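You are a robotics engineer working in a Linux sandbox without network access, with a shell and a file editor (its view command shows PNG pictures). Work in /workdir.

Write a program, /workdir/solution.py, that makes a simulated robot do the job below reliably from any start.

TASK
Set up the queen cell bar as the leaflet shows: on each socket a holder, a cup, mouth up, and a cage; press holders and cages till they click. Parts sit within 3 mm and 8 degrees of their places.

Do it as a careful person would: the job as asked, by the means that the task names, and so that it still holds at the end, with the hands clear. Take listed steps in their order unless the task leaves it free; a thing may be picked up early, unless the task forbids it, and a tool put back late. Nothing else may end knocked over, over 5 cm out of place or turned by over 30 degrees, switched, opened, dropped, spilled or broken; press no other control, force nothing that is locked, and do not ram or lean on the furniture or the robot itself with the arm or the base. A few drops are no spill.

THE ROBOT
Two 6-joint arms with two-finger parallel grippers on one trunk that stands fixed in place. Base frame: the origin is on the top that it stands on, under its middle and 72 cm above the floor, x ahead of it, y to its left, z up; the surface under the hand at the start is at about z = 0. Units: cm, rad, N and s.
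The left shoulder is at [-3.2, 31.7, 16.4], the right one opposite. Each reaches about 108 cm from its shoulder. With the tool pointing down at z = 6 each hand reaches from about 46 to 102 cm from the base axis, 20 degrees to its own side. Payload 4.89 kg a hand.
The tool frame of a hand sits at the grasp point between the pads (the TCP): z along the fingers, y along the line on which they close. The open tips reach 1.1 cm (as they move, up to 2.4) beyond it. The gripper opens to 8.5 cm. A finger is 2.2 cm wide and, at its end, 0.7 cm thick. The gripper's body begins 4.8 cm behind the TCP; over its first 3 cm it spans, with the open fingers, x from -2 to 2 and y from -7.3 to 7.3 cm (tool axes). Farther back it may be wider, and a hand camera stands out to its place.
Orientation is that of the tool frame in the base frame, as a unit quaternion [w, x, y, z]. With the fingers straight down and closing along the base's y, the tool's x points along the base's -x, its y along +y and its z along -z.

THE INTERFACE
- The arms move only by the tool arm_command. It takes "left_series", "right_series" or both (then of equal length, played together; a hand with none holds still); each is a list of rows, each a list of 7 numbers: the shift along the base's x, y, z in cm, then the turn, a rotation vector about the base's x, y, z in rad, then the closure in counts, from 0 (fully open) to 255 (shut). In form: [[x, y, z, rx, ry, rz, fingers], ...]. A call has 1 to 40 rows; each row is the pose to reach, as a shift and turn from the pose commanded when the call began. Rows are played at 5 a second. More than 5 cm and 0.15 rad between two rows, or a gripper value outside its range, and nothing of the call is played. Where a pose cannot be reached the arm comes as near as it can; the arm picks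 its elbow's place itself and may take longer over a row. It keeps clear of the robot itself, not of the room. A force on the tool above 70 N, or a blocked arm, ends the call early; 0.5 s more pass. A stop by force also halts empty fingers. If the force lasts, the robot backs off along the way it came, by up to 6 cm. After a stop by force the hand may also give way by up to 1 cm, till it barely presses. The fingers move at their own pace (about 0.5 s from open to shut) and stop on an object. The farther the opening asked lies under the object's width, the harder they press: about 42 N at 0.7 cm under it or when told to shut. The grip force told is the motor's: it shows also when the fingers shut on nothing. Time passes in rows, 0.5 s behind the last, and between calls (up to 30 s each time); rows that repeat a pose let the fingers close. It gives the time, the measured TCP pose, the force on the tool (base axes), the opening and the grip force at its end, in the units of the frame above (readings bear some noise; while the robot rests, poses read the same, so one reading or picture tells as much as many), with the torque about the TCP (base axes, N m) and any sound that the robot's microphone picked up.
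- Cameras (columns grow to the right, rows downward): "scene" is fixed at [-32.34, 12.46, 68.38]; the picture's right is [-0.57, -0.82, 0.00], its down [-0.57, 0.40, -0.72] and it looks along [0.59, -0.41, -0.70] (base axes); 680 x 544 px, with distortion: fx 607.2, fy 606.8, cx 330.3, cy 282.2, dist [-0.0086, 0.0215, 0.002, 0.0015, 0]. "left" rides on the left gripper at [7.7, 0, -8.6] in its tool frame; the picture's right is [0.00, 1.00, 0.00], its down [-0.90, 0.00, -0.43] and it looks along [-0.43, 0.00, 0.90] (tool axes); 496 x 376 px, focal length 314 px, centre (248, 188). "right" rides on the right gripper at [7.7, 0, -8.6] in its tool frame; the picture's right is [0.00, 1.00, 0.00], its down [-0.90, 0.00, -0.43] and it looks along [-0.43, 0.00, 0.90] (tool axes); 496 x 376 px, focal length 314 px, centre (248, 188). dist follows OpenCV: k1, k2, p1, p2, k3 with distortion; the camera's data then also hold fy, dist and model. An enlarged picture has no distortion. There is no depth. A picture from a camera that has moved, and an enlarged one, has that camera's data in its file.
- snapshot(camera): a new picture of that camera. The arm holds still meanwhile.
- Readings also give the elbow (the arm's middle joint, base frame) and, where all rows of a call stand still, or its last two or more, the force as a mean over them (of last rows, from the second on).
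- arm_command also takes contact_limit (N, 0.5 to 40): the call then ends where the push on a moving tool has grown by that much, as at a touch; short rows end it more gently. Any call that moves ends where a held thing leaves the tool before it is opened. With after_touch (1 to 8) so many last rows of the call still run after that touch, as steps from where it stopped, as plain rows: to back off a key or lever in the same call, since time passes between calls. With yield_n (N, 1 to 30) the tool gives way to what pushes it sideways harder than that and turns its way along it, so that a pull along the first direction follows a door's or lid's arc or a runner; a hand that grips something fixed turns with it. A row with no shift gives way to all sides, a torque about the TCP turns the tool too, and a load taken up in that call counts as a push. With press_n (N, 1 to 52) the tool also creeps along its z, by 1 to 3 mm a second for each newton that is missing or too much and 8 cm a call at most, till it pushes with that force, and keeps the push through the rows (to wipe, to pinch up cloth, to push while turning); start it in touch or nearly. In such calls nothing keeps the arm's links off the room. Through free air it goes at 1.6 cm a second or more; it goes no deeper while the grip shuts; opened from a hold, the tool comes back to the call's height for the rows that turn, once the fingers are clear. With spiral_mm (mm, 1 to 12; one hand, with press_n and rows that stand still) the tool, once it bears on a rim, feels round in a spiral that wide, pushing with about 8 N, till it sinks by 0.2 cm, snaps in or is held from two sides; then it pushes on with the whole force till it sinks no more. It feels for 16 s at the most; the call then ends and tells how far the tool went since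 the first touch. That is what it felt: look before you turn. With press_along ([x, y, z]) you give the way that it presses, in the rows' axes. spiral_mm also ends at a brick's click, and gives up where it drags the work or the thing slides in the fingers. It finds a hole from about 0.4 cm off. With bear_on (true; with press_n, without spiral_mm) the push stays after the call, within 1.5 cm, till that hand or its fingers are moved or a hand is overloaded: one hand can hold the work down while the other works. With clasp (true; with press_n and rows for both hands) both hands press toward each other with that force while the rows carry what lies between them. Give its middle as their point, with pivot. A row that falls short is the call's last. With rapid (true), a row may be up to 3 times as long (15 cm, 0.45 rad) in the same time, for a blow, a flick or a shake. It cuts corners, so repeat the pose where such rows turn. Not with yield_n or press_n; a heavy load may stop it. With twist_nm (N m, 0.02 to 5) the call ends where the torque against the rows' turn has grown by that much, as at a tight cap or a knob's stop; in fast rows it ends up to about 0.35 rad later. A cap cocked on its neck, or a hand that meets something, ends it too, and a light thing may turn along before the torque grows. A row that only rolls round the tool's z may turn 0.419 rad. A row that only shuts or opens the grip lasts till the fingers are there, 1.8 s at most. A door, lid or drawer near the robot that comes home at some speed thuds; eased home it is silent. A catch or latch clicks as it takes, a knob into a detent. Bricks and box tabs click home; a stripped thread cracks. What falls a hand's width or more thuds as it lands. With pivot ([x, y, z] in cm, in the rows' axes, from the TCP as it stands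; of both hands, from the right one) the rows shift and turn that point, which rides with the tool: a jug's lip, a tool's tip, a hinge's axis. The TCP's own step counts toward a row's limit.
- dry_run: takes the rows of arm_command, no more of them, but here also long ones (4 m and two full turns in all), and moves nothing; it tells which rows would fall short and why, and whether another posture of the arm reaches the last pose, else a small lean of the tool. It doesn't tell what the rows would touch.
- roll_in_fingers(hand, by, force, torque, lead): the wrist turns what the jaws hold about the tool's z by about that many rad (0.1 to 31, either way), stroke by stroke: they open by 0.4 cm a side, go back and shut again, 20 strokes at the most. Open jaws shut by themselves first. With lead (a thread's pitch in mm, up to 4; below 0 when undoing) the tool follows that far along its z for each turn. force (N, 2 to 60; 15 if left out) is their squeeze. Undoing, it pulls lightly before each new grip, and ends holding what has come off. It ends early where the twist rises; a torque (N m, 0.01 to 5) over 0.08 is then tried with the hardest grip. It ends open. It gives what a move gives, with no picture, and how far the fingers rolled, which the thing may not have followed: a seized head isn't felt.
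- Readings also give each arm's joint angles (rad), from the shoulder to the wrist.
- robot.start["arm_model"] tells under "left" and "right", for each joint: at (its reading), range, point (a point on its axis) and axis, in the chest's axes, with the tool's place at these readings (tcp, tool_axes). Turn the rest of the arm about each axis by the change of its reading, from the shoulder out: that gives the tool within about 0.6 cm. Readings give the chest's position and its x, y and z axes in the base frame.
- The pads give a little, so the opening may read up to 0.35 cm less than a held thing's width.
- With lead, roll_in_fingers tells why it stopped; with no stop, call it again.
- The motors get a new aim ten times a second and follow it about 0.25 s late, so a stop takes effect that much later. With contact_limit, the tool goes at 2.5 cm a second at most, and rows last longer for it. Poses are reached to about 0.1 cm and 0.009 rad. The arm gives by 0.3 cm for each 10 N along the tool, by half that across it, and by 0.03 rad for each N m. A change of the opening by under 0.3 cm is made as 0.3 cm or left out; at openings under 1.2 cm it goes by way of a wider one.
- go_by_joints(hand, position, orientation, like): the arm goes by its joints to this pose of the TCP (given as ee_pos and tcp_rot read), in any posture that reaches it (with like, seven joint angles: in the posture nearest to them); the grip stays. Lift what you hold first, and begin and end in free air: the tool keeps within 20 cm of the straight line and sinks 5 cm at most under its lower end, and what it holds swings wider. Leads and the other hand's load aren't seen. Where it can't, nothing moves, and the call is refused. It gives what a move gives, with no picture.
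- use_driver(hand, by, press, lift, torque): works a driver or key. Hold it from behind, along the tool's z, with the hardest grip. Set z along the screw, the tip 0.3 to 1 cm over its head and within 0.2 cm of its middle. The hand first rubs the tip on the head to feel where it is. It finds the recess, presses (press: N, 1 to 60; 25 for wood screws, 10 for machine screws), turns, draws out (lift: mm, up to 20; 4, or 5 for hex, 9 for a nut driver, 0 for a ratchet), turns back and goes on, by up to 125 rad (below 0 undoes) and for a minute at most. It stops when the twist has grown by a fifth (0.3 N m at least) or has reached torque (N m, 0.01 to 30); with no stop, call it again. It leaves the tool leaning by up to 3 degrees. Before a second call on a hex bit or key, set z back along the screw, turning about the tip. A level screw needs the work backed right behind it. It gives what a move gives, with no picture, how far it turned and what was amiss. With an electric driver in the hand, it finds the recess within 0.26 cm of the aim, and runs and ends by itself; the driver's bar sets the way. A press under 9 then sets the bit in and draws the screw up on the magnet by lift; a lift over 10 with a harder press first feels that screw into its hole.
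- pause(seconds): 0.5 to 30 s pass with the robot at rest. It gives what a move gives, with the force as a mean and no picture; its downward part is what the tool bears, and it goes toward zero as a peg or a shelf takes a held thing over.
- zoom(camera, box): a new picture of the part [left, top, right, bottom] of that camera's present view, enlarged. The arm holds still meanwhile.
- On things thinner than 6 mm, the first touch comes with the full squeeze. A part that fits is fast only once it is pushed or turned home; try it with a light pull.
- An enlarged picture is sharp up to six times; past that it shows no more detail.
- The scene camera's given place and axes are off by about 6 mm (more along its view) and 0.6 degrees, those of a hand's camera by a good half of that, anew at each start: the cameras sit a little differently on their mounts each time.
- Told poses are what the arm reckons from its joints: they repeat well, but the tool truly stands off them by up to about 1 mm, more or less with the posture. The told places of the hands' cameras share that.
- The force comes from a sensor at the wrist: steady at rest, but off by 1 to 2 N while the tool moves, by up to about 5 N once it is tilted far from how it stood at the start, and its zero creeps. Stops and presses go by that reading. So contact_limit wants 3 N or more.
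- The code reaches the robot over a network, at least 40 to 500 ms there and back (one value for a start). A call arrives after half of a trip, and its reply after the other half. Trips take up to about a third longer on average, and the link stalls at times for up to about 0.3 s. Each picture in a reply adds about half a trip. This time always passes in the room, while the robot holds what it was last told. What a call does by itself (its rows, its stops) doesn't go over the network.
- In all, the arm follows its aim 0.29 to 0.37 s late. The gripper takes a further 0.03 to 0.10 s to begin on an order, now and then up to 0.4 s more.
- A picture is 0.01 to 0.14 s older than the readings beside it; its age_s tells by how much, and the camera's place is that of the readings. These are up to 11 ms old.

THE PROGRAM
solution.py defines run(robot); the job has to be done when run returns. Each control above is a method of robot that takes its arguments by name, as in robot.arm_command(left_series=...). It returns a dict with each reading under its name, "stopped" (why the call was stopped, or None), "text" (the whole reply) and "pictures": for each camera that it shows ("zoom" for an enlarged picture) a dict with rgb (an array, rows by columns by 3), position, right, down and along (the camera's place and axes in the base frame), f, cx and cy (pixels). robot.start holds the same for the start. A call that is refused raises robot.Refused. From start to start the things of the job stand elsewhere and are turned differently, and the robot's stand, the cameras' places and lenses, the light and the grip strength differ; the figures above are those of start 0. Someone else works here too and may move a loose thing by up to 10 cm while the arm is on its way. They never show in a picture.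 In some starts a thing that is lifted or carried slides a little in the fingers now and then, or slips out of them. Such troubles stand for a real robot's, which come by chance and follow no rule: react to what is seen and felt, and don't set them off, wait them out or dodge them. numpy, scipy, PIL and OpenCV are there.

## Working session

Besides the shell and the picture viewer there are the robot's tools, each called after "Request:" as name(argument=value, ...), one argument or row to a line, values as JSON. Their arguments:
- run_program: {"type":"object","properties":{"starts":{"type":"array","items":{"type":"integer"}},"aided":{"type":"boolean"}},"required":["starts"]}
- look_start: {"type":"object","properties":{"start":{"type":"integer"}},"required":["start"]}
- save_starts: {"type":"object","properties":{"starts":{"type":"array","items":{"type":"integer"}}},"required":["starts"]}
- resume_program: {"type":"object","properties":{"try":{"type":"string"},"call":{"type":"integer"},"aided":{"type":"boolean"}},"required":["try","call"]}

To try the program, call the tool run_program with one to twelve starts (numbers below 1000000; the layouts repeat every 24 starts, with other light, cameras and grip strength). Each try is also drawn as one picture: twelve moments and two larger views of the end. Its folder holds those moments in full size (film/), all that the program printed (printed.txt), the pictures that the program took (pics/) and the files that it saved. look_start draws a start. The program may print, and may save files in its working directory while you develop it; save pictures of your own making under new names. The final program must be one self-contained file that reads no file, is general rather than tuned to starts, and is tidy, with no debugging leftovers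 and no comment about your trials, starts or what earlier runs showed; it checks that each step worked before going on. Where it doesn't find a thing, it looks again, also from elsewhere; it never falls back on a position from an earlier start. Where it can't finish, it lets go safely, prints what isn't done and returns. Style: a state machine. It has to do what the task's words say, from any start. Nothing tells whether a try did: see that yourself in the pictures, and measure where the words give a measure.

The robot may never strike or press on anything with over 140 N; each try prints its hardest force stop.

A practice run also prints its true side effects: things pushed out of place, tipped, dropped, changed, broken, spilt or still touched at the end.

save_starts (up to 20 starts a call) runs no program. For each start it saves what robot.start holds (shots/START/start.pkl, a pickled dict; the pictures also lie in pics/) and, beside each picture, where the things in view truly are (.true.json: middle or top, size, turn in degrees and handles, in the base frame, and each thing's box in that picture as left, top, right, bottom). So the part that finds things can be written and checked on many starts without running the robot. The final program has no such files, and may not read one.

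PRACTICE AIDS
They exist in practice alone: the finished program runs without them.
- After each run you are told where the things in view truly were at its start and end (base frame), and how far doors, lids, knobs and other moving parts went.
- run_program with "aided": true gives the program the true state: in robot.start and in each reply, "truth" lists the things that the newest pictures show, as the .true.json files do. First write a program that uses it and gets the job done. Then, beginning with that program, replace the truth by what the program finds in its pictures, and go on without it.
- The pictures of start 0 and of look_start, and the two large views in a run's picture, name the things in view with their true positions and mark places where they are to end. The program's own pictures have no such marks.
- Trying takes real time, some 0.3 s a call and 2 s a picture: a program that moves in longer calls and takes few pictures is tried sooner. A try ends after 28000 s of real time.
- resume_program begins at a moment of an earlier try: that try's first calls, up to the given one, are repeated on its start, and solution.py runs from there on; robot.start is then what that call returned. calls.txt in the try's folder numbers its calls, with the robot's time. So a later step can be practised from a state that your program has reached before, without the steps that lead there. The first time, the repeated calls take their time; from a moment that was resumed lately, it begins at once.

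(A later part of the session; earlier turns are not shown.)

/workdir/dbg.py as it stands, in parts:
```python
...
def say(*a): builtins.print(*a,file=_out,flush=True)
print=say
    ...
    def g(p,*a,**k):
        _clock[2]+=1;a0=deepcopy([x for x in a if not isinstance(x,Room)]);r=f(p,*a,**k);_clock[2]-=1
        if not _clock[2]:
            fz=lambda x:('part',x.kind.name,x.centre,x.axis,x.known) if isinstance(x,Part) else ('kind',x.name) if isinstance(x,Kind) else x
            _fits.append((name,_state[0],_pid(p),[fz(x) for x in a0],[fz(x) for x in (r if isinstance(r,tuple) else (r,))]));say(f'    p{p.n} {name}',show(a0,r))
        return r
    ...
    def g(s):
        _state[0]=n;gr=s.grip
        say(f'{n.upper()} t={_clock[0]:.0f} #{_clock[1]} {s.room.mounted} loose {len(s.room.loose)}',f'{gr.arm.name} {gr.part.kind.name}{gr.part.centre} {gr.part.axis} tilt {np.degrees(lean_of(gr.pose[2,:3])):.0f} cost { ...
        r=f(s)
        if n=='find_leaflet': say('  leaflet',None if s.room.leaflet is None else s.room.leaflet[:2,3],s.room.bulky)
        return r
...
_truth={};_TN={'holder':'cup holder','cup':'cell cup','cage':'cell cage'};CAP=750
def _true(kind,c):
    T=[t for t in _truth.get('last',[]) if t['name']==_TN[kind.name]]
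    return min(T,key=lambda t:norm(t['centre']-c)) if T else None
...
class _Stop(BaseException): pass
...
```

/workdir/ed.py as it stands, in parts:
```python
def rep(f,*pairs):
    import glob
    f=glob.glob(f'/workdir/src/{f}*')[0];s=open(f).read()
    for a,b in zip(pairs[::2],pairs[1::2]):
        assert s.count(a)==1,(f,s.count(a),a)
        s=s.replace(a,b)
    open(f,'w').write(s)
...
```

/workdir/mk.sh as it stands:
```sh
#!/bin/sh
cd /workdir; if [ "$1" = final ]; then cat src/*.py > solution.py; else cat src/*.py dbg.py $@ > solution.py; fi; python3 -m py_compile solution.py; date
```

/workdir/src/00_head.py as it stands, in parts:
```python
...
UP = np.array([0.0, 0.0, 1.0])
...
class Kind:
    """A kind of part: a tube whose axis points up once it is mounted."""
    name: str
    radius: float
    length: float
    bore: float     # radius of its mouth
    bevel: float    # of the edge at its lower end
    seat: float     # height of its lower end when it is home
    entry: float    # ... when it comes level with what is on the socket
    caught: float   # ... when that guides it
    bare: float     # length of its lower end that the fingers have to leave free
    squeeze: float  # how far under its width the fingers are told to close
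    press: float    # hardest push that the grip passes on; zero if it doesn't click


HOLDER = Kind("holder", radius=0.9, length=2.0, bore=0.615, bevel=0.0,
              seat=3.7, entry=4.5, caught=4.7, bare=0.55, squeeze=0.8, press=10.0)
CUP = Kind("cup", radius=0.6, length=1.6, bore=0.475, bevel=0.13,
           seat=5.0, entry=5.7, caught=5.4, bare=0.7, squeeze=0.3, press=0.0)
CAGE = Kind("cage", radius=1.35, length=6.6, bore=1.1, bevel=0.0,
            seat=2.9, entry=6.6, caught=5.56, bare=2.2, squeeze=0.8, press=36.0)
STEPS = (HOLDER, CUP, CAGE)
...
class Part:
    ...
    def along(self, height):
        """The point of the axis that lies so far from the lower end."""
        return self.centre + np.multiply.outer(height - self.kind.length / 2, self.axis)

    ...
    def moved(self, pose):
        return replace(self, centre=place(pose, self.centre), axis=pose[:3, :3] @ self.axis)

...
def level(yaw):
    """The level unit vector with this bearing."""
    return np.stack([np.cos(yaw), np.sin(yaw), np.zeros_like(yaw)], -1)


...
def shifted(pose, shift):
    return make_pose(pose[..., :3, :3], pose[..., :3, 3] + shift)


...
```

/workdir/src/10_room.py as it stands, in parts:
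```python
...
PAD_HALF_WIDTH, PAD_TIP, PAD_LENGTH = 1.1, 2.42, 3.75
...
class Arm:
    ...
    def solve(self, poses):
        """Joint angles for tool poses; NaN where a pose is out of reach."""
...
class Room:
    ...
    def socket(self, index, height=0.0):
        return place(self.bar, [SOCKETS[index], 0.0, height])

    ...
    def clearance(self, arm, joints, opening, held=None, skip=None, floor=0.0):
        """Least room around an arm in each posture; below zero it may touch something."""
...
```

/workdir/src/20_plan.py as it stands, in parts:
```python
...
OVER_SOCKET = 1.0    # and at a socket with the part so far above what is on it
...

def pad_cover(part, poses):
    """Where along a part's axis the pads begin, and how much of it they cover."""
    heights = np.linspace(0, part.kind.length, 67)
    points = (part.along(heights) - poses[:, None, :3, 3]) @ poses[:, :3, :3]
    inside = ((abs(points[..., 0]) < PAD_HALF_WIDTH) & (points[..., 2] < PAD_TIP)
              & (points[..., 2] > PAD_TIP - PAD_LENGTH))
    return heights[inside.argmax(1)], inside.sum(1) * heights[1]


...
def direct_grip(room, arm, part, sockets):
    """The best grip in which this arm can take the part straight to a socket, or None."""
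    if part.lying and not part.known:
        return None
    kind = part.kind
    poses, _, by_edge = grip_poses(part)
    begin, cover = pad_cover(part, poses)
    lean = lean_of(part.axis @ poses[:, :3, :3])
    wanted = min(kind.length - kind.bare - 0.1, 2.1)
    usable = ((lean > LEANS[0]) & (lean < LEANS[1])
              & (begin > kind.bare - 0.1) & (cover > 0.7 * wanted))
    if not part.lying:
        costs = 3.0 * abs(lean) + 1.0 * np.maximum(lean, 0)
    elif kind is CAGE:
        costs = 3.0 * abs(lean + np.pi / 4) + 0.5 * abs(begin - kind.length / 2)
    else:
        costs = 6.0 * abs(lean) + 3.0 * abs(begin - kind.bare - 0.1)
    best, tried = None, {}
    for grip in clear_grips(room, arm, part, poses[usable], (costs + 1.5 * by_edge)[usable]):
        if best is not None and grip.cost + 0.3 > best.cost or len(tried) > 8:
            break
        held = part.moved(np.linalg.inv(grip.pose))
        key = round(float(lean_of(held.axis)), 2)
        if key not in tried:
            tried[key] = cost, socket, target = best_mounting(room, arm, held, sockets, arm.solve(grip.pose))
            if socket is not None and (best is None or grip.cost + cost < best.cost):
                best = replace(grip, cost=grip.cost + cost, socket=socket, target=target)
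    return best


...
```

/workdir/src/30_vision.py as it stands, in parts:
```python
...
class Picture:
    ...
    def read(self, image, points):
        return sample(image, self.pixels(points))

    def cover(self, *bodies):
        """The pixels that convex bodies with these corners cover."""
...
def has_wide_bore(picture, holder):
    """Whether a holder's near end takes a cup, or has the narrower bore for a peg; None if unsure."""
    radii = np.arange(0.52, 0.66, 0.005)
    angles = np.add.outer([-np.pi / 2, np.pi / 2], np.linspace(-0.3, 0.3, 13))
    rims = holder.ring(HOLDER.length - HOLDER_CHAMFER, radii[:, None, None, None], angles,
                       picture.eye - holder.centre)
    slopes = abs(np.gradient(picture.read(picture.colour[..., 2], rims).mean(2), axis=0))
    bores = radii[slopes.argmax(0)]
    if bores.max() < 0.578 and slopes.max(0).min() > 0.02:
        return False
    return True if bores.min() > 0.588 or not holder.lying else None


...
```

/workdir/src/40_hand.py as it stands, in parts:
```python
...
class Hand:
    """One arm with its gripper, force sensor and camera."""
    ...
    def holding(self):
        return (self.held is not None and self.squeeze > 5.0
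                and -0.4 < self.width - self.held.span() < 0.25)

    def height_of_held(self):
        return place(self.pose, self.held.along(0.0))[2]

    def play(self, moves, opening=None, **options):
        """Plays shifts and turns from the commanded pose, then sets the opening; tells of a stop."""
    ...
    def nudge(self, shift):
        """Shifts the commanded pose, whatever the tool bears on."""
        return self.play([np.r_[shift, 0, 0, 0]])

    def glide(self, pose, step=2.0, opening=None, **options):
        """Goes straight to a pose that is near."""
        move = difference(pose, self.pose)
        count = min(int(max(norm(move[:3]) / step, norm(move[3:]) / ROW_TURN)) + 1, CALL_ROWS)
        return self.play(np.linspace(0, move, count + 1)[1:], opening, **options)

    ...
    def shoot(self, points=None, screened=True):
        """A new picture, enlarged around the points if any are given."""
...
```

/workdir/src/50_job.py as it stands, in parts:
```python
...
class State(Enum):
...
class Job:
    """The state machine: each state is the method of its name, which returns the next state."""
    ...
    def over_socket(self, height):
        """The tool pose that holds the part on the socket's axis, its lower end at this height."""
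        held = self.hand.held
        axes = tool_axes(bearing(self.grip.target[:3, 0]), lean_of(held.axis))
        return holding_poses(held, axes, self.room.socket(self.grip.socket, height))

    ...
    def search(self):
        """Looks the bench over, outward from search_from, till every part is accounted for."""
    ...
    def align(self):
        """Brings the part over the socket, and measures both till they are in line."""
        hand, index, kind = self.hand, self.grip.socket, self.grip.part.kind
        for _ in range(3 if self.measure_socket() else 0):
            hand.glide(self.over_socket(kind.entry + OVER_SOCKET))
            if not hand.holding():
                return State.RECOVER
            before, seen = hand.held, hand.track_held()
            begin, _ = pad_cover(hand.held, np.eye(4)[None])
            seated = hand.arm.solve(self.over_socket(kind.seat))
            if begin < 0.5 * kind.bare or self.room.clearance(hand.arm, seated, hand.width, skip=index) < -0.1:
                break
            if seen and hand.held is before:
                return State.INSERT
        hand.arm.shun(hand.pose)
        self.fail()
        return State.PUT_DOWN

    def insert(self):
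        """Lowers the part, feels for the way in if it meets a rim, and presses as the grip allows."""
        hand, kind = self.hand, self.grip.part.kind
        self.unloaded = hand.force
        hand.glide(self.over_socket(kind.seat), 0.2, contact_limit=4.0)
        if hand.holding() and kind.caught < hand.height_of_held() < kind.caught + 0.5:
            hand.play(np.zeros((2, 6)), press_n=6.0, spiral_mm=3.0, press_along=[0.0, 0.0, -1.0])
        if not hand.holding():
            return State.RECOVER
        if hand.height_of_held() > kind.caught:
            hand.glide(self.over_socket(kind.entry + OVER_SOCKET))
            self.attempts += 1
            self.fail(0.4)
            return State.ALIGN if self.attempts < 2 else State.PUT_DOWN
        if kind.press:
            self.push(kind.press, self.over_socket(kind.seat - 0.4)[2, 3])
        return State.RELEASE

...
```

```bash
cd /workdir && cat ed.py | head -30; python3 - <<'E'
from ed import *
rep('20','''def pad_cover(part, poses):
    """Where along a part's axis the pads begin, and how much of it they cover."""
    heights = np.linspace(0, part.kind.length, 67)
    points = (part.along(heights) - poses[:, None, :3, 3]) @ poses[:, :3, :3]
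    inside = ((abs(points[..., 0]) < PAD_HALF_WIDTH) & (points[..., 2] < PAD_TIP)
              & (points[..., 2] > PAD_TIP - PAD_LENGTH))
    return heights[inside.argmax(1)], inside.sum(1) * heights[1]
''','''def pad_cover(part, poses, aside=0.0):
    """Where along a part's axis, or a line beside it, the pads begin, and how much they cover."""
    heights, axes = np.linspace(0, part.kind.length, 67), poses[:, :3, :3]
    origins = poses[:, :3, 3] + aside * np.cross(axes[..., 1], part.axis)
    points = (part.along(heights) - origins[:, None]) @ axes
    inside = ((abs(points[..., 0]) < PAD_HALF_WIDTH) & (points[..., 2] < PAD_TIP)
              & (points[..., 2] > PAD_TIP - PAD_LENGTH))
    return np.where(inside, heights, heights[-1]).min(1), inside.sum(1) * heights[1]


def spare_depth(part, poses):
    """How far a part can go on past being caught, before the pads meet the rim around it."""
    free = np.min([pad_cover(part, poses, aside)[0] for aside in (-0.65, 0.0, 0.65)], 0)
    return free - (part.kind.entry - part.kind.caught)
''','''              & (begin > kind.bare - 0.1) & (cover > 0.7 * wanted))''','''              & (begin > kind.bare - 0.1) & (cover > 0.7 * wanted) & (spare_depth(part, poses) > 0.12))''')
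rep('50','''            begin, _ = pad_cover(hand.held, np.eye(4)[None])
            seated = hand.arm.solve(self.over_socket(kind.seat))
            if begin < 0.5 * kind.bare or self.room.clearance(hand.arm, seated, hand.width, skip=index) < -0.1:
''','''            seated = hand.arm.solve(self.over_socket(kind.seat))
            if (spare_depth(hand.held, np.eye(4)[None]) < 0
                    or self.room.clearance(hand.arm, seated, hand.width, skip=index) < -0.1):
''')
rep('30','''slopes.max(0).min() > 0.02:
        return False
    return True if bores.min() > 0.588 or not holder.lying else None''','''slopes.max(0).min() > 0.016:
        return False
    return True if bores.min() > 0.583 else None''')
E
cat > ex/spi.py <<'E'
CAP=420
_rng=np.random.default_rng();_oin=Job.insert
_rd=Hand.read
def _read2(s,r): _rd(s,r);s.moment=np.array(r[s.name+'_moment'])
Hand.read=_read2
def _tr(s):
    s.hand.shoot();g=s.hand.held.moved(s.hand.pose);t=_true(g.kind,g.centre)
    b=[x for x in _truth['last'] if 'bar' in x['name']]
    return dict(c=t and t['centre'],tilt=t and t['tilt'],low=list(g.along(0.).round(3)),F=list(s.hand.force-s.unloaded),M=list(s.hand.moment-s.m0),t=_clock[0],bar=b and b[0]['centre'],x=str(s.hand.extra),sock=list(s.room.socket(s.grip.socket).round(3)),tcp=list(s.hand.pose[:3,3].round(3)))
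def _ins(s):
    k=s.grip.part.kind;h=s.hand
    if k is not HOLDER: raise _Stop()
    for n in range(7):
        off=level(_rng.uniform(0,6.28))*_rng.uniform(0,.28);sp=_rng.choice([2.,3.,4.]);pn=_rng.choice([4.,8.])
        h.glide(shifted(s.over_socket(k.entry+.7),off));s.unloaded=h.force;s.m0=h.moment;a=_tr(s)
        h.glide(shifted(s.over_socket(k.seat),off),.2,contact_limit=4.);h.nudge(np.zeros(3));b=_tr(s)
        h.play(np.zeros((2,6)),press_n=float(pn),spiral_mm=float(sp),press_along=[0.,0.,-1.]);x=str(h.extra);c=_tr(s)
        import json;say('  TRIAL',json.dumps([list(off),sp,pn,a,b,c]))
        if h.clicked or not h.holding(): return State.RELEASE
        h.glide(shifted(h.pose,1.5*UP))
    return _oin(s)
Job.insert=_ins
E
./mk.sh ex/spi.py
```

```text
def rep(f,*pairs):
    import glob
    f=glob.glob(f'/workdir/src/{f}*')[0];s=open(f).read()
    for a,b in zip(pairs[::2],pairs[1::2]):
        assert s.count(a)==1,(f,s.count(a),a)
        s=s.replace(a,b)
    open(f,'w').write(s)
def redef(f,name,new):
    """replace a def (by name) with new text"""
    import glob,ast
    f=glob.glob(f'/workdir/src/{f}*')[0];s=open(f).read();L=s.split('\n')
    n=[x for x in ast.walk(ast.parse(s)) if isinstance(x,(ast.FunctionDef,ast.ClassDef)) and x.name==name];assert len(n)==1,name
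    L[n[0].lineno-1:n[0].end_lineno]=new.strip('\n').split('\n');open(f,'w').write('\n'.join(L))
def add(f,new):
    import glob
    open(glob.glob(f'/workdir/src/{f}*')[0],'a').write(new)
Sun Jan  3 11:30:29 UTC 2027
```

Request:
run_program(
  starts=[24,27,30,33,38,45],
  aided=true,
)

```text
start 24: the program ran to its end; ended at 289 s after 185 calls; force stops 0; side effects: qb cup1 is still touched; picture: runs/017_start24/film.png
truly, at the start (base frame, cm): cell cup middle [15.1, -23.5, 0.8], turned 42.0 degrees; cell cup middle [37.2, -16.5, 0.8], turned 161.0 degrees; cell cup middle [24.2, -31.5, 0.8], turned -85.0 degrees; cell cup middle [28.4, -3.5, 0.8], turned -58.0 degrees; cup holder middle [32.4, -4.6, 1.0], turned -80.0 degrees; cell cage middle [55.2, -27.2, 1.4], turned 161.0 degrees; cup holder middle [30.6, 0.5, 1.0], turned -1.0 degrees; cell cage middle [52.3, -36.2, 1.4], turned 4.0 degrees; cup holder middle [17.6, -29.8, 1.0], turned 103.0 degrees; cell cage middle [47.4, -21.7, 1.4], turned 160.0 degrees; cup holder middle [-4.7, -6.0, 1.0], turned -26.0 degrees; cell cage middle [46.0, -47.2, 1.4], turned -110.0 degrees; cell bar leaflet middle [52.3, -1.3, 13.3], turned -45.0 degrees; queen cell bar middle [27.2, -22.3, 4.2], turned -45.0 degrees
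truly, at the end (base frame, cm): cell cup middle [15.1, -23.5, 0.8], turned 42.0 degrees; cell cup middle [20.9, -16.0, 7.5], turned 176.0 degrees; cell cup middle [24.2, -31.5, 0.8], turned -85.0 degrees; cell cup middle [28.4, -3.5, 0.8], turned -58.0 degrees; cup holder middle [29.4, -24.4, 4.8], turned -66.0 degrees; cell cage middle [55.2, -27.2, 1.4], turned 161.0 degrees; cup holder middle [25.1, -20.2, 4.8], turned -47.0 degrees; cell cage middle [52.3, -36.2, 1.4], turned 4.0 degrees; cup holder middle [20.9, -15.9, 4.8], turned 164.0 degrees; cell cage middle [47.4, -21.7, 1.4], turned 160.0 degrees; cup holder middle [33.6, -28.7, 4.8], turned -56.0 degrees; cell cage middle [46.0, -47.2, 1.4], turned -110.0 degrees; queen cell bar middle [27.3, -22.3, 4.2], turned -45.0 degrees; cell bar leaflet middle [52.3, -1.3, 13.3], turned -45.0 degrees

start 27: the program ran to its end; ended at 642 s after 421 calls; force stops 1, the hardest at 70 N; side effects: qb stem0 is still touched; picture: runs/017_start27/film.png
truly, at the start (base frame, cm): cell cup middle [13.2, 8.2, 0.8], turned 9.0 degrees; cell cup middle [32.9, -17.4, 0.8], turned -12.0 degrees; cell cup middle [15.2, -25.1, 0.8], turned 148.0 degrees; cup holder middle [0.0, -26.2, 1.0], turned 88.0 degrees; cell cage middle [49.9, -47.4, 1.4], turned -12.0 degrees; cup holder middle [0.3, -19.9, 1.0], turned 148.0 degrees; cup holder middle [6.5, -25.7, 1.0], turned 90.0 degrees; cell cage middle [56.7, -40.3, 1.4], turned 16.0 degrees; cup holder middle [22.8, -6.5, 1.0], turned -30.0 degrees; cell cage middle [20.9, -34.8, 1.4], turned 77.0 degrees; cell bar leaflet middle [40.6, 3.0, 13.3], turned -37.0 degrees; queen cell bar middle [27.2, -22.3, 4.2], turned -45.0 degrees
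truly, at the end (base frame, cm): cell cup middle [13.2, 8.2, 0.8], turned 9.0 degrees; cell cup middle [32.9, -17.4, 0.8], turned -12.0 degrees; cell cup middle [15.2, -25.1, 0.8], turned 148.0 degrees; cup holder middle [33.4, -28.8, 5.4], turned -169.0 degrees; cup holder middle [29.3, -24.4, 4.7], turned -166.0 degrees; cell cage middle [37.3, -42.0, 1.4], turned 0.0 degrees; cup holder middle [20.8, -15.9, 4.7], turned 70.0 degrees; cup holder middle [25.1, -20.2, 4.8], turned -30.0 degrees; cell cage middle [20.9, -34.8, 1.4], turned 77.0 degrees; queen cell bar middle [27.2, -22.3, 4.2], turned -45.0 degrees; cell bar leaflet middle [40.6, 3.0, 13.3], turned -37.0 degrees

start 30: the program ran to its end; ended at 676 s after 421 calls; force stops 0; side effects: none; picture: runs/017_start30/film.png
truly, at the start (base frame, cm): cell cup middle [41.6, -2.6, 0.8], turned -78.0 degrees; cell cup middle [4.4, 10.0, 0.8], turned -72.0 degrees; cell cup middle [37.8, 15.5, 0.8], turned 104.0 degrees; cell cup middle [43.1, 13.4, 0.8], turned -15.0 degrees; cell cage middle [38.1, -15.0, 1.4], turned -115.0 degrees; cell cage middle [18.8, -11.6, 1.4], turned 132.0 degrees; cup holder middle [20.6, 16.2, 1.0], turned 139.0 degrees; cell cage middle [5.3, -12.1, 1.4], turned 148.0 degrees; cup holder middle [19.7, 10.7, 1.0], turned -146.0 degrees; cell cage middle [9.8, -25.7, 1.4], turned 46.0 degrees; cell bar leaflet middle [65.2, 7.0, 13.3], turned -94.0 degrees; queen cell bar middle [28.5, 5.0, 4.2], turned -90.0 degrees
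truly, at the end (base frame, cm): cell cup middle [4.4, 10.0, 0.8], turned -72.0 degrees; cell cup middle [37.8, 15.5, 0.8], turned 104.0 degrees; cup holder middle [24.7, 33.0, 1.0], turned 97.0 degrees; cell cage middle [38.1, -15.0, 1.4], turned -115.0 degrees; cup holder middle [29.6, 16.5, 6.1], turned -23.0 degrees; cup holder middle [29.0, 8.0, 4.7], turned 114.0 degrees; cup holder middle [19.7, 10.7, 1.0], turned -146.0 degrees; cell cage middle [9.8, -25.7, 1.4], turned 46.0 degrees

start 33: the program ran to its end; ended at 1019 s after 421 calls; force stops 0; side effects: qb stem0 is still touched; picture: runs/017_start33/film.png
truly, at the start (base frame, cm): cell cup middle [9.0, -22.7, 0.8], turned -168.0 degrees; cell cup middle [23.8, -4.3, 0.8], turned 86.0 degrees; cell cup middle [7.7, -29.9, 0.8], turned -117.0 degrees; cell cup middle [7.0, -11.7, 0.8], turned 120.0 degrees; cup holder middle [15.4, -0.7, 1.0], turned -18.0 degrees; cell cage middle [38.4, -49.9, 1.4], turned -177.0 degrees; cup holder middle [38.8, -22.1, 1.0], turned 71.0 degrees; cell cage middle [18.7, -32.1, 1.4], turned 158.0 degrees; cup holder middle [10.5, -5.6, 1.0], turned 13.0 degrees; cell cage middle [38.2, -15.3, 1.4], turned 49.0 degrees; cup holder middle [11.7, 8.5, 1.0], turned -89.0 degrees; cell cage middle [28.8, -11.1, 1.4], turned 118.0 degrees; cell bar leaflet middle [55.3, -4.1, 13.3], turned -33.0 degrees; queen cell bar middle [27.2, -22.3, 4.2], turned -45.0 degrees
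truly, at the end (base frame, cm): cell cup middle [9.0, -22.7, 0.8], turned -168.0 degrees; cell cup middle [23.8, -4.3, 0.8], turned 86.0 degrees; cell cup middle [7.7, -29.9, 0.8], turned -117.0 degrees; cell cup middle [7.0, -11.7, 0.8], turned 120.0 degrees; cup holder middle [20.4, -14.8, 7.4], turned 67.0 degrees; cup holder middle [20.7, 5.8, 1.0], turned -21.0 degrees; cell cage middle [18.7, -32.1, 1.4], turned 158.0 degrees; cup holder middle [10.5, -5.6, 1.0], turned 13.0 degrees; cell cage middle [38.2, -15.3, 1.4], turned 49.0 degrees; cup holder middle [1.9, -20.5, 0.9], turned -95.0 degrees; cell cage middle [28.8, -11.1, 1.4], turned 118.0 degrees; queen cell bar middle [26.2, -21.3, 4.8], turned -45.0 degrees; cell bar leaflet middle [55.3, -4.1, 13.3], turned -33.0 degrees

start 38: the program ran to its end; ended at 734 s after 421 calls; force stops 0; side effects: qb stem3 is still touched; picture: runs/017_start38/film.png
truly, at the start (base frame, cm): cell cup middle [46.4, -29.9, 0.8], turned 100.0 degrees; cell cup middle [31.2, -4.9, 0.8], turned 84.0 degrees; cell cup middle [15.5, -36.5, 0.8], turned -137.0 degrees; cell cup middle [39.7, -19.9, 0.8], turned -54.0 degrees; cell cage middle [31.4, -13.0, 1.4], turned 144.0 degrees; cup holder middle [21.6, -26.4, 1.0], turned 157.0 degrees; cell cage middle [48.7, -35.0, 1.4], turned 68.0 degrees; cup holder middle [20.9, -4.5, 1.0], turned -53.0 degrees; cell cage middle [18.1, -33.5, 1.4], turned 131.0 degrees; cup holder middle [33.4, 0.2, 1.0], turned -80.0 degrees; cell cage middle [53.5, -45.9, 1.4], turned 15.0 degrees; cell bar leaflet middle [54.1, 1.6, 13.3], turned -43.0 degrees; queen cell bar middle [27.2, -22.3, 4.2], turned -45.0 degrees
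truly, at the end (base frame, cm): cell cup middle [46.4, -29.9, 0.8], turned 100.0 degrees; cell cup middle [31.2, -4.9, 0.8], turned 84.0 degrees; cell cup middle [15.5, -36.5, 0.8], turned -137.0 degrees; cell cup middle [39.7, -19.9, 0.8], turned -54.0 degrees; cup holder middle [7.2, -3.8, 1.0], turned 151.0 degrees; cell cage middle [31.4, -13.0, 1.4], turned 144.0 degrees; cup holder middle [5.9, -18.0, 1.0], turned 142.0 degrees; cell cage middle [48.7, -35.0, 1.4], turned 68.0 degrees; cup holder middle [20.6, -16.2, 5.5], turned -63.0 degrees; cell cage middle [18.1, -33.5, 1.4], turned 131.0 degrees; cup holder middle [29.4, -24.4, 6.2], turned -141.0 degrees; cell cage middle [53.5, -45.9, 1.4], turned 15.0 degrees; queen cell bar middle [27.3, -22.3, 5.0], turned -45.0 degrees; cell bar leaflet middle [54.1, 1.6, 13.3], turned -43.0 degrees

start 45: the program ran to its end; ended at 783 s after 421 calls; force stops 0; side effects: qb stem1 is still touched; picture: runs/017_start45/film.png
truly, at the start (base frame, cm): cell cup middle [38.2, -21.5, 0.8], turned -61.0 degrees; cell cup middle [12.9, -18.8, 0.8], turned -77.0 degrees; cell cup middle [20.9, -0.9, 0.8], turned 2.0 degrees; cup holder middle [-2.3, -11.0, 1.0], turned -180.0 degrees; cell cage middle [62.6, -32.1, 1.4], turned -175.0 degrees; cup holder middle [6.9, -6.6, 1.0], turned 75.0 degrees; cup holder middle [25.5, -10.1, 1.0], turned 101.0 degrees; cell cage middle [35.1, -42.1, 1.4], turned -123.0 degrees; cup holder middle [30.7, -5.0, 1.0], turned -160.0 degrees; cell cage middle [48.2, -22.7, 1.4], turned -90.0 degrees; cell bar leaflet middle [40.5, 7.9, 13.3], turned -41.0 degrees; small straw skep middle [88.7, -31.5, 8.2], turned -45.0 degrees; queen cell bar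 middle [27.2, -22.3, 4.2], turned -45.0 degrees
truly, at the end (base frame, cm): cell cup middle [38.2, -21.5, 0.8], turned -61.0 degrees; cell cup middle [12.9, -18.8, 0.8], turned -77.0 degrees; cell cup middle [20.9, -0.9, 0.8], turned 2.0 degrees; cell cup middle [12.0, -28.7, 0.8], turned 163.0 degrees; cup holder middle [26.8, -36.8, 0.9], turned -74.0 degrees; cell cage middle [62.6, -32.1, 1.4], turned -175.0 degrees; cup holder middle [33.2, -28.3, 6.2], turned 29.0 degrees; cell cage middle [19.9, -30.2, 1.3], turned -118.0 degrees; cup holder middle [20.9, -15.9, 4.7], turned 113.0 degrees; cell cage middle [35.1, -42.1, 1.4], turned -123.0 degrees; cup holder middle [25.2, -20.1, 4.7], turned -167.0 degrees; cell cage middle [48.2, -22.7, 1.4], turned -90.0 degrees; queen cell bar middle [27.3, -22.3, 4.2], turned -45.0 degrees; cell bar leaflet middle [40.5, 7.9, 13.3], turned -41.0 degrees
```

```bash
cd /workdir && cat > ex/h4.py <<'E'
import json,glob,numpy as np,sys
np.set_printoptions(precision=2,suppress=True,linewidth=200,sign=' ',floatmode='fixed')
for f in sorted(glob.glob(f'/workdir/runs/{sys.argv[1]}*/out.txt')):
    print(f.split('/')[3]);n=0
    for l in open(f):
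        if 'TRIAL' in l:
            off,sp,pn,a,b,c=json.loads(l[8:]);n+=1
            if n>9 or (a['bar'] and a['bar'][2]>4.25): break
            A=np.array
            print(f"o{np.hypot(*off[:2]):.2f} s{sp:.0f} p{pn:.0f} z{b['low'][2]:.2f}/{b['c'][2]-1:.1f} F{A(b['F']).round(0).astype(int)} -> z{c['low'][2]:.2f}/{c['c'][2]-1:.1f} d{(A(c['low'])-c['sock'])[:2]} tilt{c['tilt']} {c['t']-b['t']:.0f}s",c['x'][13:30],'SNAP'*('snap' in c['x']))
E
python3 ex/h4.py 017
```

```text
017_start24
o0.19 s3 p8 z4.34/4.4 F[ 0  0 -1] -> z3.78/3.8 d[ 0.09  0.12] tilt7 8s it sank and bears SNAP
o0.17 s4 p4 z4.48/4.4 F[ 0  0  0] -> z4.35/4.3 d[ 0.08  0.09] tilt1 8s it sank and bears 
o0.03 s2 p4 z4.39/4.4 F[-1  0  0] -> z4.32/4.3 d[ 0.08 -0.09] tilt1 6s it sank and bears 
o0.06 s4 p8 z4.37/4.3 F[ 0  0  0] -> z3.84/3.8 d[ 0.00  0.04] tilt1 14s it sank and bears SNAP
o0.03 s2 p8 z4.34/4.4 F[ 0  0  0] -> z3.75/3.8 d[ 0.02  0.02] tilt4 12s it sank and bears SNAP
o0.08 s2 p8 z4.32/4.3 F[ 0  0 -1] -> z3.82/3.8 d[ 0.07 -0.07] tilt2 11s it sank and bears SNAP
017_start27
o0.06 s3 p4 z4.38/4.4 F[ 0  0  0] -> z4.35/4.4 d[-0.25 -0.10] tilt1 6s it sank and bears 
o0.10 s3 p8 z4.39/4.4 F[ 0  0  0] -> z4.03/4.1 d[-0.12 -0.02] tilt1 10s it sank and bears 
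017_start30
o0.00 s4 p8 z4.30/4.3 F[ 1  0  0] -> z4.09/4.1 d[ 0.08  0.07] tilt2 7s it sank and bears 
017_start33
o0.06 s2 p8 z4.33/4.4 F[ 0  0  0] -> z3.99/4.1 d[ 0.04  0.09] tilt6 16s it sank and bears 
017_start38
o0.21 s3 p8 z4.42/4.4 F[ 1  0  0] -> z4.14/4.2 d[ 0.16  0.18] tilt4 9s it sank and bears 
017_start45
o0.26 s2 p4 z4.54/4.5 F[ 0  0  1] -> z4.34/4.4 d[-0.22 -0.06] tilt2 10s it sank and bears 
o0.15 s2 p4 z4.31/4.3 F[ 0  0 -1] -> z4.27/4.3 d[ 0.11 -0.03] tilt1 6s it sank and bears 
```

```bash
cd /workdir && python3 - <<'E'
from ed import *
rep('50','''        if hand.holding() and kind.caught < hand.height_of_held() < kind.caught + 0.5:
            hand.play(np.zeros((2, 6)), press_n=6.0, spiral_mm=3.0, press_along=[0.0, 0.0, -1.0])
''','''        if hand.holding() and kind.free < hand.height_of_held() < kind.caught + 0.5:
            hand.play(np.zeros((2, 6)), press_n=float(np.clip(kind.press, 6.0, 10.0)),
                      spiral_mm=3.0, press_along=[0.0, 0.0, -1.0])
''')
rep('00','''    bare: float ''','''    free: float     # ... when no rim is in its way any more
    bare: float ''','caught=4.7,','caught=4.7, free=4.1,','caught=5.4,','caught=5.4, free=5.4,','caught=5.56,','caught=5.56, free=5.56,')
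E
cat > ex/off.py <<'E'
_rng=np.random.default_rng();_oo=Job.over_socket;_off=[np.zeros(3)];_oin=Job.insert;CAP=330
def _over(s,h): return shifted(_oo(s,h),_off[0])
def _ins(s):
    k=s.grip.part.kind
    if not s.attempts:
        _off[0]=level(_rng.uniform(0,6.28))*_rng.uniform(.1,.3);say('  OFFSET',_off[0]);s.hand.glide(s.over_socket(k.entry+OVER_SOCKET))
    r=_oin(s);_off[0]=np.zeros(3);return r
Job.over_socket=_over;Job.insert=_ins
def _rev(s): raise _Stop()
Job.review=_rev
E
./mk.sh ex/off.py
```

```text
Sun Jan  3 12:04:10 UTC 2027
```

Request:
run_program(
  starts=[27,30,33,38,45,31],
  aided=true,
)

```text
start 27: the program ran to its end; ended at 263 s after 163 calls; force stops 0; side effects: none; picture: runs/018_start27/film.png
truly, at the start (base frame, cm): cell cup middle [13.2, 8.2, 0.8], turned 9.0 degrees; cell cup middle [32.9, -17.4, 0.8], turned -12.0 degrees; cell cup middle [15.2, -25.1, 0.8], turned 148.0 degrees; cup holder middle [0.0, -26.2, 1.0], turned 88.0 degrees; cell cage middle [49.9, -47.4, 1.4], turned -12.0 degrees; cup holder middle [0.3, -19.9, 1.0], turned 148.0 degrees; cup holder middle [6.5, -25.7, 1.0], turned 90.0 degrees; cell cage middle [56.7, -40.3, 1.4], turned 16.0 degrees; cup holder middle [22.8, -6.5, 1.0], turned -30.0 degrees; cell cage middle [20.9, -34.8, 1.4], turned 77.0 degrees; cell bar leaflet middle [40.6, 3.0, 13.3], turned -37.0 degrees; queen cell bar middle [27.2, -22.3, 4.2], turned -45.0 degrees
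truly, at the end (base frame, cm): cell cup middle [13.2, 8.2, 0.8], turned 9.0 degrees; cell cup middle [32.9, -17.4, 0.8], turned -12.0 degrees; cell cup middle [25.1, -2.6, 0.8], turned 146.0 degrees; cell cup middle [15.2, -25.1, 0.8], turned 148.0 degrees; cup holder middle [25.1, -20.1, 4.7], turned 68.0 degrees; cell cage middle [49.9, -47.4, 1.4], turned -12.0 degrees; cup holder middle [29.3, -24.4, 4.8], turned -152.0 degrees; cell cage middle [37.3, -42.0, 1.4], turned 0.0 degrees; cup holder middle [20.9, -15.9, 4.7], turned 74.0 degrees; cell cage middle [56.7, -40.3, 1.4], turned 16.0 degrees; cup holder middle [33.6, -28.6, 4.8], turned -60.0 degrees; cell cage middle [20.9, -34.8, 1.4], turned 77.0 degrees; queen cell bar middle [27.2, -22.3, 4.2], turned -45.0 degrees; cell bar leaflet middle [40.6, 3.0, 13.3], turned -37.0 degrees

start 30: the program ran to its end; ended at 291 s after 182 calls; force stops 0; side effects: none; picture: runs/018_start30/film.png
truly, at the start (base frame, cm): cell cup middle [41.6, -2.6, 0.8], turned -78.0 degrees; cell cup middle [4.4, 10.0, 0.8], turned -72.0 degrees; cell cup middle [37.8, 15.5, 0.8], turned 104.0 degrees; cell cup middle [43.1, 13.4, 0.8], turned -15.0 degrees; cell cage middle [38.1, -15.0, 1.4], turned -115.0 degrees; cell cage middle [18.8, -11.6, 1.4], turned 132.0 degrees; cup holder middle [20.6, 16.2, 1.0], turned 139.0 degrees; cell cage middle [5.3, -12.1, 1.4], turned 148.0 degrees; cup holder middle [19.7, 10.7, 1.0], turned -146.0 degrees; cell cage middle [9.8, -25.7, 1.4], turned 46.0 degrees; cell bar leaflet middle [65.2, 7.0, 13.3], turned -94.0 degrees; queen cell bar middle [28.5, 5.0, 4.2], turned -90.0 degrees
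truly, at the end (base frame, cm): cell cup middle [41.6, -2.6, 0.8], turned -78.0 degrees; cell cup middle [4.4, 10.0, 0.8], turned -72.0 degrees; cup holder middle [28.5, -4.1, 4.7], turned 112.0 degrees; cup holder middle [28.6, 14.0, 4.7], turned -12.0 degrees; cell cage middle [18.8, -11.6, 1.4], turned 132.0 degrees; cup holder middle [28.6, 8.0, 4.8], turned 124.0 degrees; cell cage middle [5.3, -12.1, 1.4], turned 148.0 degrees; cell cage middle [9.8, -25.7, 1.4], turned 46.0 degrees; queen cell bar middle [28.5, 5.0, 4.2], turned -90.0 degrees; cell bar leaflet middle [65.2, 7.0, 13.3], turned -94.0 degrees

start 33: the program ran to its end; ended at 313 s after 173 calls; force stops 0; side effects: none; picture: runs/018_start33/film.png
truly, at the start (base frame, cm): cell cup middle [9.0, -22.7, 0.8], turned -168.0 degrees; cell cup middle [23.8, -4.3, 0.8], turned 86.0 degrees; cell cup middle [7.7, -29.9, 0.8], turned -117.0 degrees; cell cup middle [7.0, -11.7, 0.8], turned 120.0 degrees; cup holder middle [15.4, -0.7, 1.0], turned -18.0 degrees; cell cage middle [38.4, -49.9, 1.4], turned -177.0 degrees; cup holder middle [38.8, -22.1, 1.0], turned 71.0 degrees; cell cage middle [18.7, -32.1, 1.4], turned 158.0 degrees; cup holder middle [10.5, -5.6, 1.0], turned 13.0 degrees; cell cage middle [38.2, -15.3, 1.4], turned 49.0 degrees; cup holder middle [11.7, 8.5, 1.0], turned -89.0 degrees; cell cage middle [28.8, -11.1, 1.4], turned 118.0 degrees; cell bar leaflet middle [55.3, -4.1, 13.3], turned -33.0 degrees; queen cell bar middle [27.2, -22.3, 4.2], turned -45.0 degrees
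truly, at the end (base frame, cm): cell cup middle [9.0, -22.7, 0.8], turned -168.0 degrees; cell cup middle [23.8, -4.3, 0.8], turned 86.0 degrees; cell cup middle [7.7, -29.9, 0.8], turned -117.0 degrees; cell cup middle [7.0, -11.7, 0.8], turned 120.0 degrees; cup holder middle [29.3, -24.4, 4.7], turned -78.0 degrees; cup holder middle [20.8, -15.9, 4.7], turned 31.0 degrees; cell cage middle [18.7, -32.1, 1.4], turned 158.0 degrees; cup holder middle [33.5, -28.6, 4.7], turned -31.0 degrees; cell cage middle [38.2, -15.3, 1.4], turned 49.0 degrees; cup holder middle [25.1, -20.2, 4.7], turned -59.0 degrees; cell cage middle [28.8, -11.1, 1.4], turned 118.0 degrees; queen cell bar middle [27.2, -22.3, 4.2], turned -45.0 degrees; cell bar leaflet middle [55.3, -4.1, 13.3], turned -33.0 degrees

start 38: the program ran to its end; ended at 297 s after 172 calls; force stops 0; side effects: none; picture: runs/018_start38/film.png
truly, at the start (base frame, cm): cell cup middle [46.4, -29.9, 0.8], turned 100.0 degrees; cell cup middle [31.2, -4.9, 0.8], turned 84.0 degrees; cell cup middle [15.5, -36.5, 0.8], turned -137.0 degrees; cell cup middle [39.7, -19.9, 0.8], turned -54.0 degrees; cell cage middle [31.4, -13.0, 1.4], turned 144.0 degrees; cup holder middle [21.6, -26.4, 1.0], turned 157.0 degrees; cell cage middle [48.7, -35.0, 1.4], turned 68.0 degrees; cup holder middle [20.9, -4.5, 1.0], turned -53.0 degrees; cell cage middle [18.1, -33.5, 1.4], turned 131.0 degrees; cup holder middle [33.4, 0.2, 1.0], turned -80.0 degrees; cell cage middle [53.5, -45.9, 1.4], turned 15.0 degrees; cell bar leaflet middle [54.1, 1.6, 13.3], turned -43.0 degrees; queen cell bar middle [27.2, -22.3, 4.2], turned -45.0 degrees
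truly, at the end (base frame, cm): cell cup middle [46.4, -29.9, 0.8], turned 100.0 degrees; cell cup middle [31.2, -4.9, 0.8], turned 84.0 degrees; cell cup middle [39.7, -19.9, 0.8], turned -54.0 degrees; cup holder middle [33.6, -28.6, 4.8], turned -134.0 degrees; cell cage middle [31.4, -13.0, 1.4], turned 144.0 degrees; cup holder middle [20.9, -15.9, 4.7], turned 157.0 degrees; cell cage middle [48.7, -35.0, 1.4], turned 68.0 degrees; cup holder middle [25.1, -20.1, 4.7], turned -55.0 degrees; cell cage middle [18.1, -33.5, 1.4], turned 131.0 degrees; cup holder middle [29.3, -24.4, 4.8], turned -143.0 degrees; cell cage middle [53.5, -45.9, 1.4], turned 15.0 degrees; queen cell bar middle [27.2, -22.3, 4.2], turned -45.0 degrees; cell bar leaflet middle [54.1, 1.6, 13.3], turned -43.0 degrees

start 45: the program ran to its end; ended at 644 s after 318 calls; force stops 0; side effects: none; picture: runs/018_start45/film.png
truly, at the start (base frame, cm): cell cup middle [38.2, -21.5, 0.8], turned -61.0 degrees; cell cup middle [12.9, -18.8, 0.8], turned -77.0 degrees; cell cup middle [20.9, -0.9, 0.8], turned 2.0 degrees; cup holder middle [-2.3, -11.0, 1.0], turned -180.0 degrees; cell cage middle [62.6, -32.1, 1.4], turned -175.0 degrees; cup holder middle [6.9, -6.6, 1.0], turned 75.0 degrees; cup holder middle [25.5, -10.1, 1.0], turned 101.0 degrees; cell cage middle [35.1, -42.1, 1.4], turned -123.0 degrees; cup holder middle [30.7, -5.0, 1.0], turned -160.0 degrees; cell cage middle [48.2, -22.7, 1.4], turned -90.0 degrees; cell bar leaflet middle [40.5, 7.9, 13.3], turned -41.0 degrees; small straw skep middle [88.7, -31.5, 8.2], turned -45.0 degrees; queen cell bar middle [27.2, -22.3, 4.2], turned -45.0 degrees
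truly, at the end (base frame, cm): cell cup middle [38.2, -21.5, 0.8], turned -61.0 degrees; cell cup middle [12.9, -18.8, 0.8], turned -77.0 degrees; cell cup middle [20.9, -0.9, 0.8], turned 2.0 degrees; cell cup middle [12.0, -28.7, 0.8], turned 163.0 degrees; cup holder middle [29.3, -24.4, 4.8], turned 67.0 degrees; cup holder middle [25.1, -20.2, 4.8], turned -167.0 degrees; cell cage middle [19.9, -30.2, 1.3], turned -117.0 degrees; cup holder middle [20.8, -15.9, 4.8], turned 113.0 degrees; cell cage middle [35.1, -42.1, 1.4], turned -123.0 degrees; cup holder middle [33.5, -28.7, 4.7], turned 105.0 degrees; cell cage middle [48.2, -22.7, 1.4], turned -90.0 degrees; queen cell bar middle [27.2, -22.3, 4.2], turned -45.0 degrees; cell bar leaflet middle [40.5, 7.9, 13.3], turned -41.0 degrees

start 31: the program ran to its end; ended at 421 s after 214 calls; force stops 0; side effects: none; picture: runs/018_start31/film.png
truly, at the start (base frame, cm): cell cup middle [38.1, 7.5, 0.8], turned 178.0 degrees; cell cup middle [25.5, 35.9, 0.8], turned 158.0 degrees; cell cup middle [35.0, 29.3, 0.8], turned 16.0 degrees; cell cup middle [37.7, -9.2, 0.8], turned 93.0 degrees; cup holder middle [10.2, -1.8, 1.0], turned 30.0 degrees; cell cage middle [38.9, -16.1, 1.4], turned -39.0 degrees; cup holder middle [18.3, 15.0, 1.0], turned 94.0 degrees; cell cage middle [12.7, -9.5, 1.4], turned 28.0 degrees; cup holder middle [3.7, 14.8, 1.0], turned -44.0 degrees; cell cage middle [17.4, 7.1, 1.4], turned -60.0 degrees; cup holder middle [42.1, 20.1, 1.0], turned -59.0 degrees; cell cage middle [21.6, -22.3, 1.4], turned 40.0 degrees; cell bar leaflet middle [60.7, -3.9, 13.3], turned -100.0 degrees; queen cell bar middle [28.5, 0.0, 4.2], turned -90.0 degrees
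truly, at the end (base frame, cm): cell cup middle [38.1, 7.5, 0.8], turned 178.0 degrees; cell cup middle [25.5, 35.9, 0.8], turned 158.0 degrees; cell cup middle [35.0, 29.3, 0.8], turned 16.0 degrees; cell cup middle [37.7, -9.2, 0.8], turned 93.0 degrees; cup holder middle [28.5, -3.0, 4.7], turned 30.0 degrees; cell cage middle [38.9, -16.1, 1.4], turned -39.0 degrees; cup holder middle [28.5, 9.0, 4.7], turned 78.0 degrees; cell cage middle [12.7, -9.5, 1.4], turned 28.0 degrees; cup holder middle [28.5, 3.0, 4.7], turned -89.0 degrees; cell cage middle [17.4, 7.1, 1.4], turned -60.0 degrees; cup holder middle [28.4, -9.0, 4.7], turned 78.0 degrees; cell cage middle [21.6, -22.3, 1.4], turned 40.0 degrees; queen cell bar middle [28.5, 0.0, 4.2], turned -90.0 degrees; cell bar leaflet middle [60.7, -3.9, 13.3], turned -100.0 degrees
```

```bash
cd /workdir && python3 sm.py 018; cat > ex/h5.py <<'E'
import re,glob,sys,numpy as np
for f in sorted(glob.glob(f'/workdir/runs/{sys.argv[1]}*/out.txt')):
    L=open(f).read().split('\n')
    for i,l in enumerate(L):
        if l.startswith('INSERT'):
            j=i+1
            while j<len(L) and L[j].startswith(' '): j+=1
            t=next((x for x in L[j:j+9] if 'TRUE seated' in x),'')
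            if len(sys.argv)>2 and sys.argv[2] not in t: continue
            o=[np.hypot(*map(float,re.search(r'\[(.*?)\]',x)[1].split()[:2])).round(2) for x in L[i:j] if 'OFFSET' in x]
            lows=[re.search(r'low\[(.*?)\]',x)[1].split()[2]+'s'*(' n2 ' in x)+'!'*('snap' in x) for x in L[i+1:j] if 'low[' in x]
            print(f.split('/')[3][9:],l.split()[2],*o,*lows[1:],'|',re.sub(' +',' ',t[15:]))
E
python3 ex/h5.py 018
```

```text
018_start27 S21 H H H H<CAPPED>  real 466 cpu 47 t263 #163
018_start30 S27 H H H [H#127l(25,33)pairvhvhv<CAPPED>]  real 481 cpu 49 t290 #182
018_start31 S33 H [H#74l(42,20)pairvS12?] [H#116l(4,15)pairv] H H~ H<CAPPED>  real 664 cpu 87 t420 #214
018_start33 S27 H [H#70l(15,-1)S] H H H<CAPPED>  real 508 cpu 54 t312 #173
018_start38 S30 H H H H<CAPPED>  real 507 cpu 70 t297 #172
018_start45 S26 H [H#68l(31,-5)pa$!S9?S9??S9???] [H#119r(-2,-11)pairvS6?] H H~ [H#201l(3,-21)pairvS9] H H~? H<CAPPED>  real 939 cpu 101 t644 #318
27 #44 4.13s 4.12 4.12 4.12 4.12 | holder d[ 0.02 -0.09 0.4 ] tilt 2 yaw 75.0
27 #74 4.s 4. 4. 4. 4. 4. 4. | holder d[-0.07 0.06 0.4 ] tilt 1 yaw 68.0
27 #109 4.08s 4.05 3.99 3.99 3.98 3.98 | holder d[-0.13 -0.15 0.3 ] tilt 9 yaw -152.0
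27 #144 4.05s 4.05 4.04 4.04 4.04 4.04 4.04 | holder d[-0.05 0.08 0.4 ] tilt 0 yaw -60.0
30 #51 4.13s 4.13 4.13 4.12 4.12 | holder d[0.04 0.01 0.4 ] tilt 1 yaw -12.0
30 #80 4.17s 4.17 4.17 4.17 4.17 | holder d[0.08 0.03 0.5 ] tilt 1 yaw 124.0
30 #109 4.12s 4.12 4.12 4.12 4.12 | holder d[ 0.05 -0.05 0.5 ] tilt 6 yaw -128.0
30 #139 4.02s 4.01 4.02 4.02 4.02 | holder d[ 0.33 -0.11 0.4 ] tilt 16 yaw 112.0
31 #57 4.1s 4.09 4.09 4.09 4.09 | holder d[0.01 0.04 0.4 ] tilt 3 yaw 78.0
31 #87 4.2s 4.2 4.2 4.18 4.18 | holder d[ 1.1 -0.51 0.3 ] tilt 65 yaw -111.0
31 #128 3.81s! 3.8 3.8 3.71 3.71 | holder d[ 0.09 -0.04 0. ] tilt 2 yaw -89.0
31 #149 4.16s 4.15 4.15 4.15 4.15 | holder d[ 0.13 -0.21 0.4 ] tilt 1 yaw 30.0
31 #192 4.32s 4.29 4.28 4.28 4.28 4.28 | holder d[-0.32 0.05 0.8 ] tilt 12 yaw 78.0
33 #50 4.11s 4.1 4.1 4.1 4.1 | holder d[-0.04 -0.02 0.5 ] tilt 2 yaw 32.0
33 #86 4.22s 4.22 4.22 4.22 4.22 4.22 4.22 | holder d[ 0.16 -0.11 0.5 ] tilt 2 yaw -59.0
33 #121 4.19s 4.19 4.19 4.19 4.19 4.19 | holder d[-0.08 0.07 0.5 ] tilt 1 yaw -78.0
33 #153 4.12s 4.12 4.12 4.12 4.11 4.11 | holder d[-0.05 -0.02 0.4 ] tilt 1 yaw -31.0
38 #56 4.12s 4.1 4.1 4.1 4.1 | holder d[ 0.07 -0.1 0.5 ] tilt 1 yaw 158.0
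38 #89 4.23s 4.22 4.2 4.2 4.2 | holder d[ 0.11 -0.21 0.5 ] tilt 1 yaw -55.0
38 #125 4.08s 4.08 4.08 4.08 4.08 | holder d[-0.11 -0.02 0.4 ] tilt 2 yaw -143.0
38 #154 4.06s 4.06 4.05 4.05 4.05 | holder d[-0.04 0. 0.4 ] tilt 1 yaw -134.0
45 #49 3.72s 3.72 3.72 3.72 3.71 3.71 3.71 | holder d[0.18 0.01 0.1 ] tilt 7 yaw 113.0
45 #136 4.52s 4.49 4.45 4.4 4.41 | holder d[-4.32 4.27 0.1 ] tilt 3 yaw 113.0
45 #173 4.1s 4.08 4.1 4.09 4.09 | holder d[0.09 0.02 0.5 ] tilt 2 yaw -167.0
45 #216 4.27s 4.26 4.25 4.25 | holder d[-4.11 4.37 0.1 ] tilt 1 yaw -167.0
45 #253 3.97s 3.97 3.97 3.96 3.97 | holder d[0.16 0.15 0.4 ] tilt 18 yaw 68.0
45 #303 4.1s 4.11 | holder d[-0.17 -0.05 0.4 ] tilt 13 yaw 106.0
```

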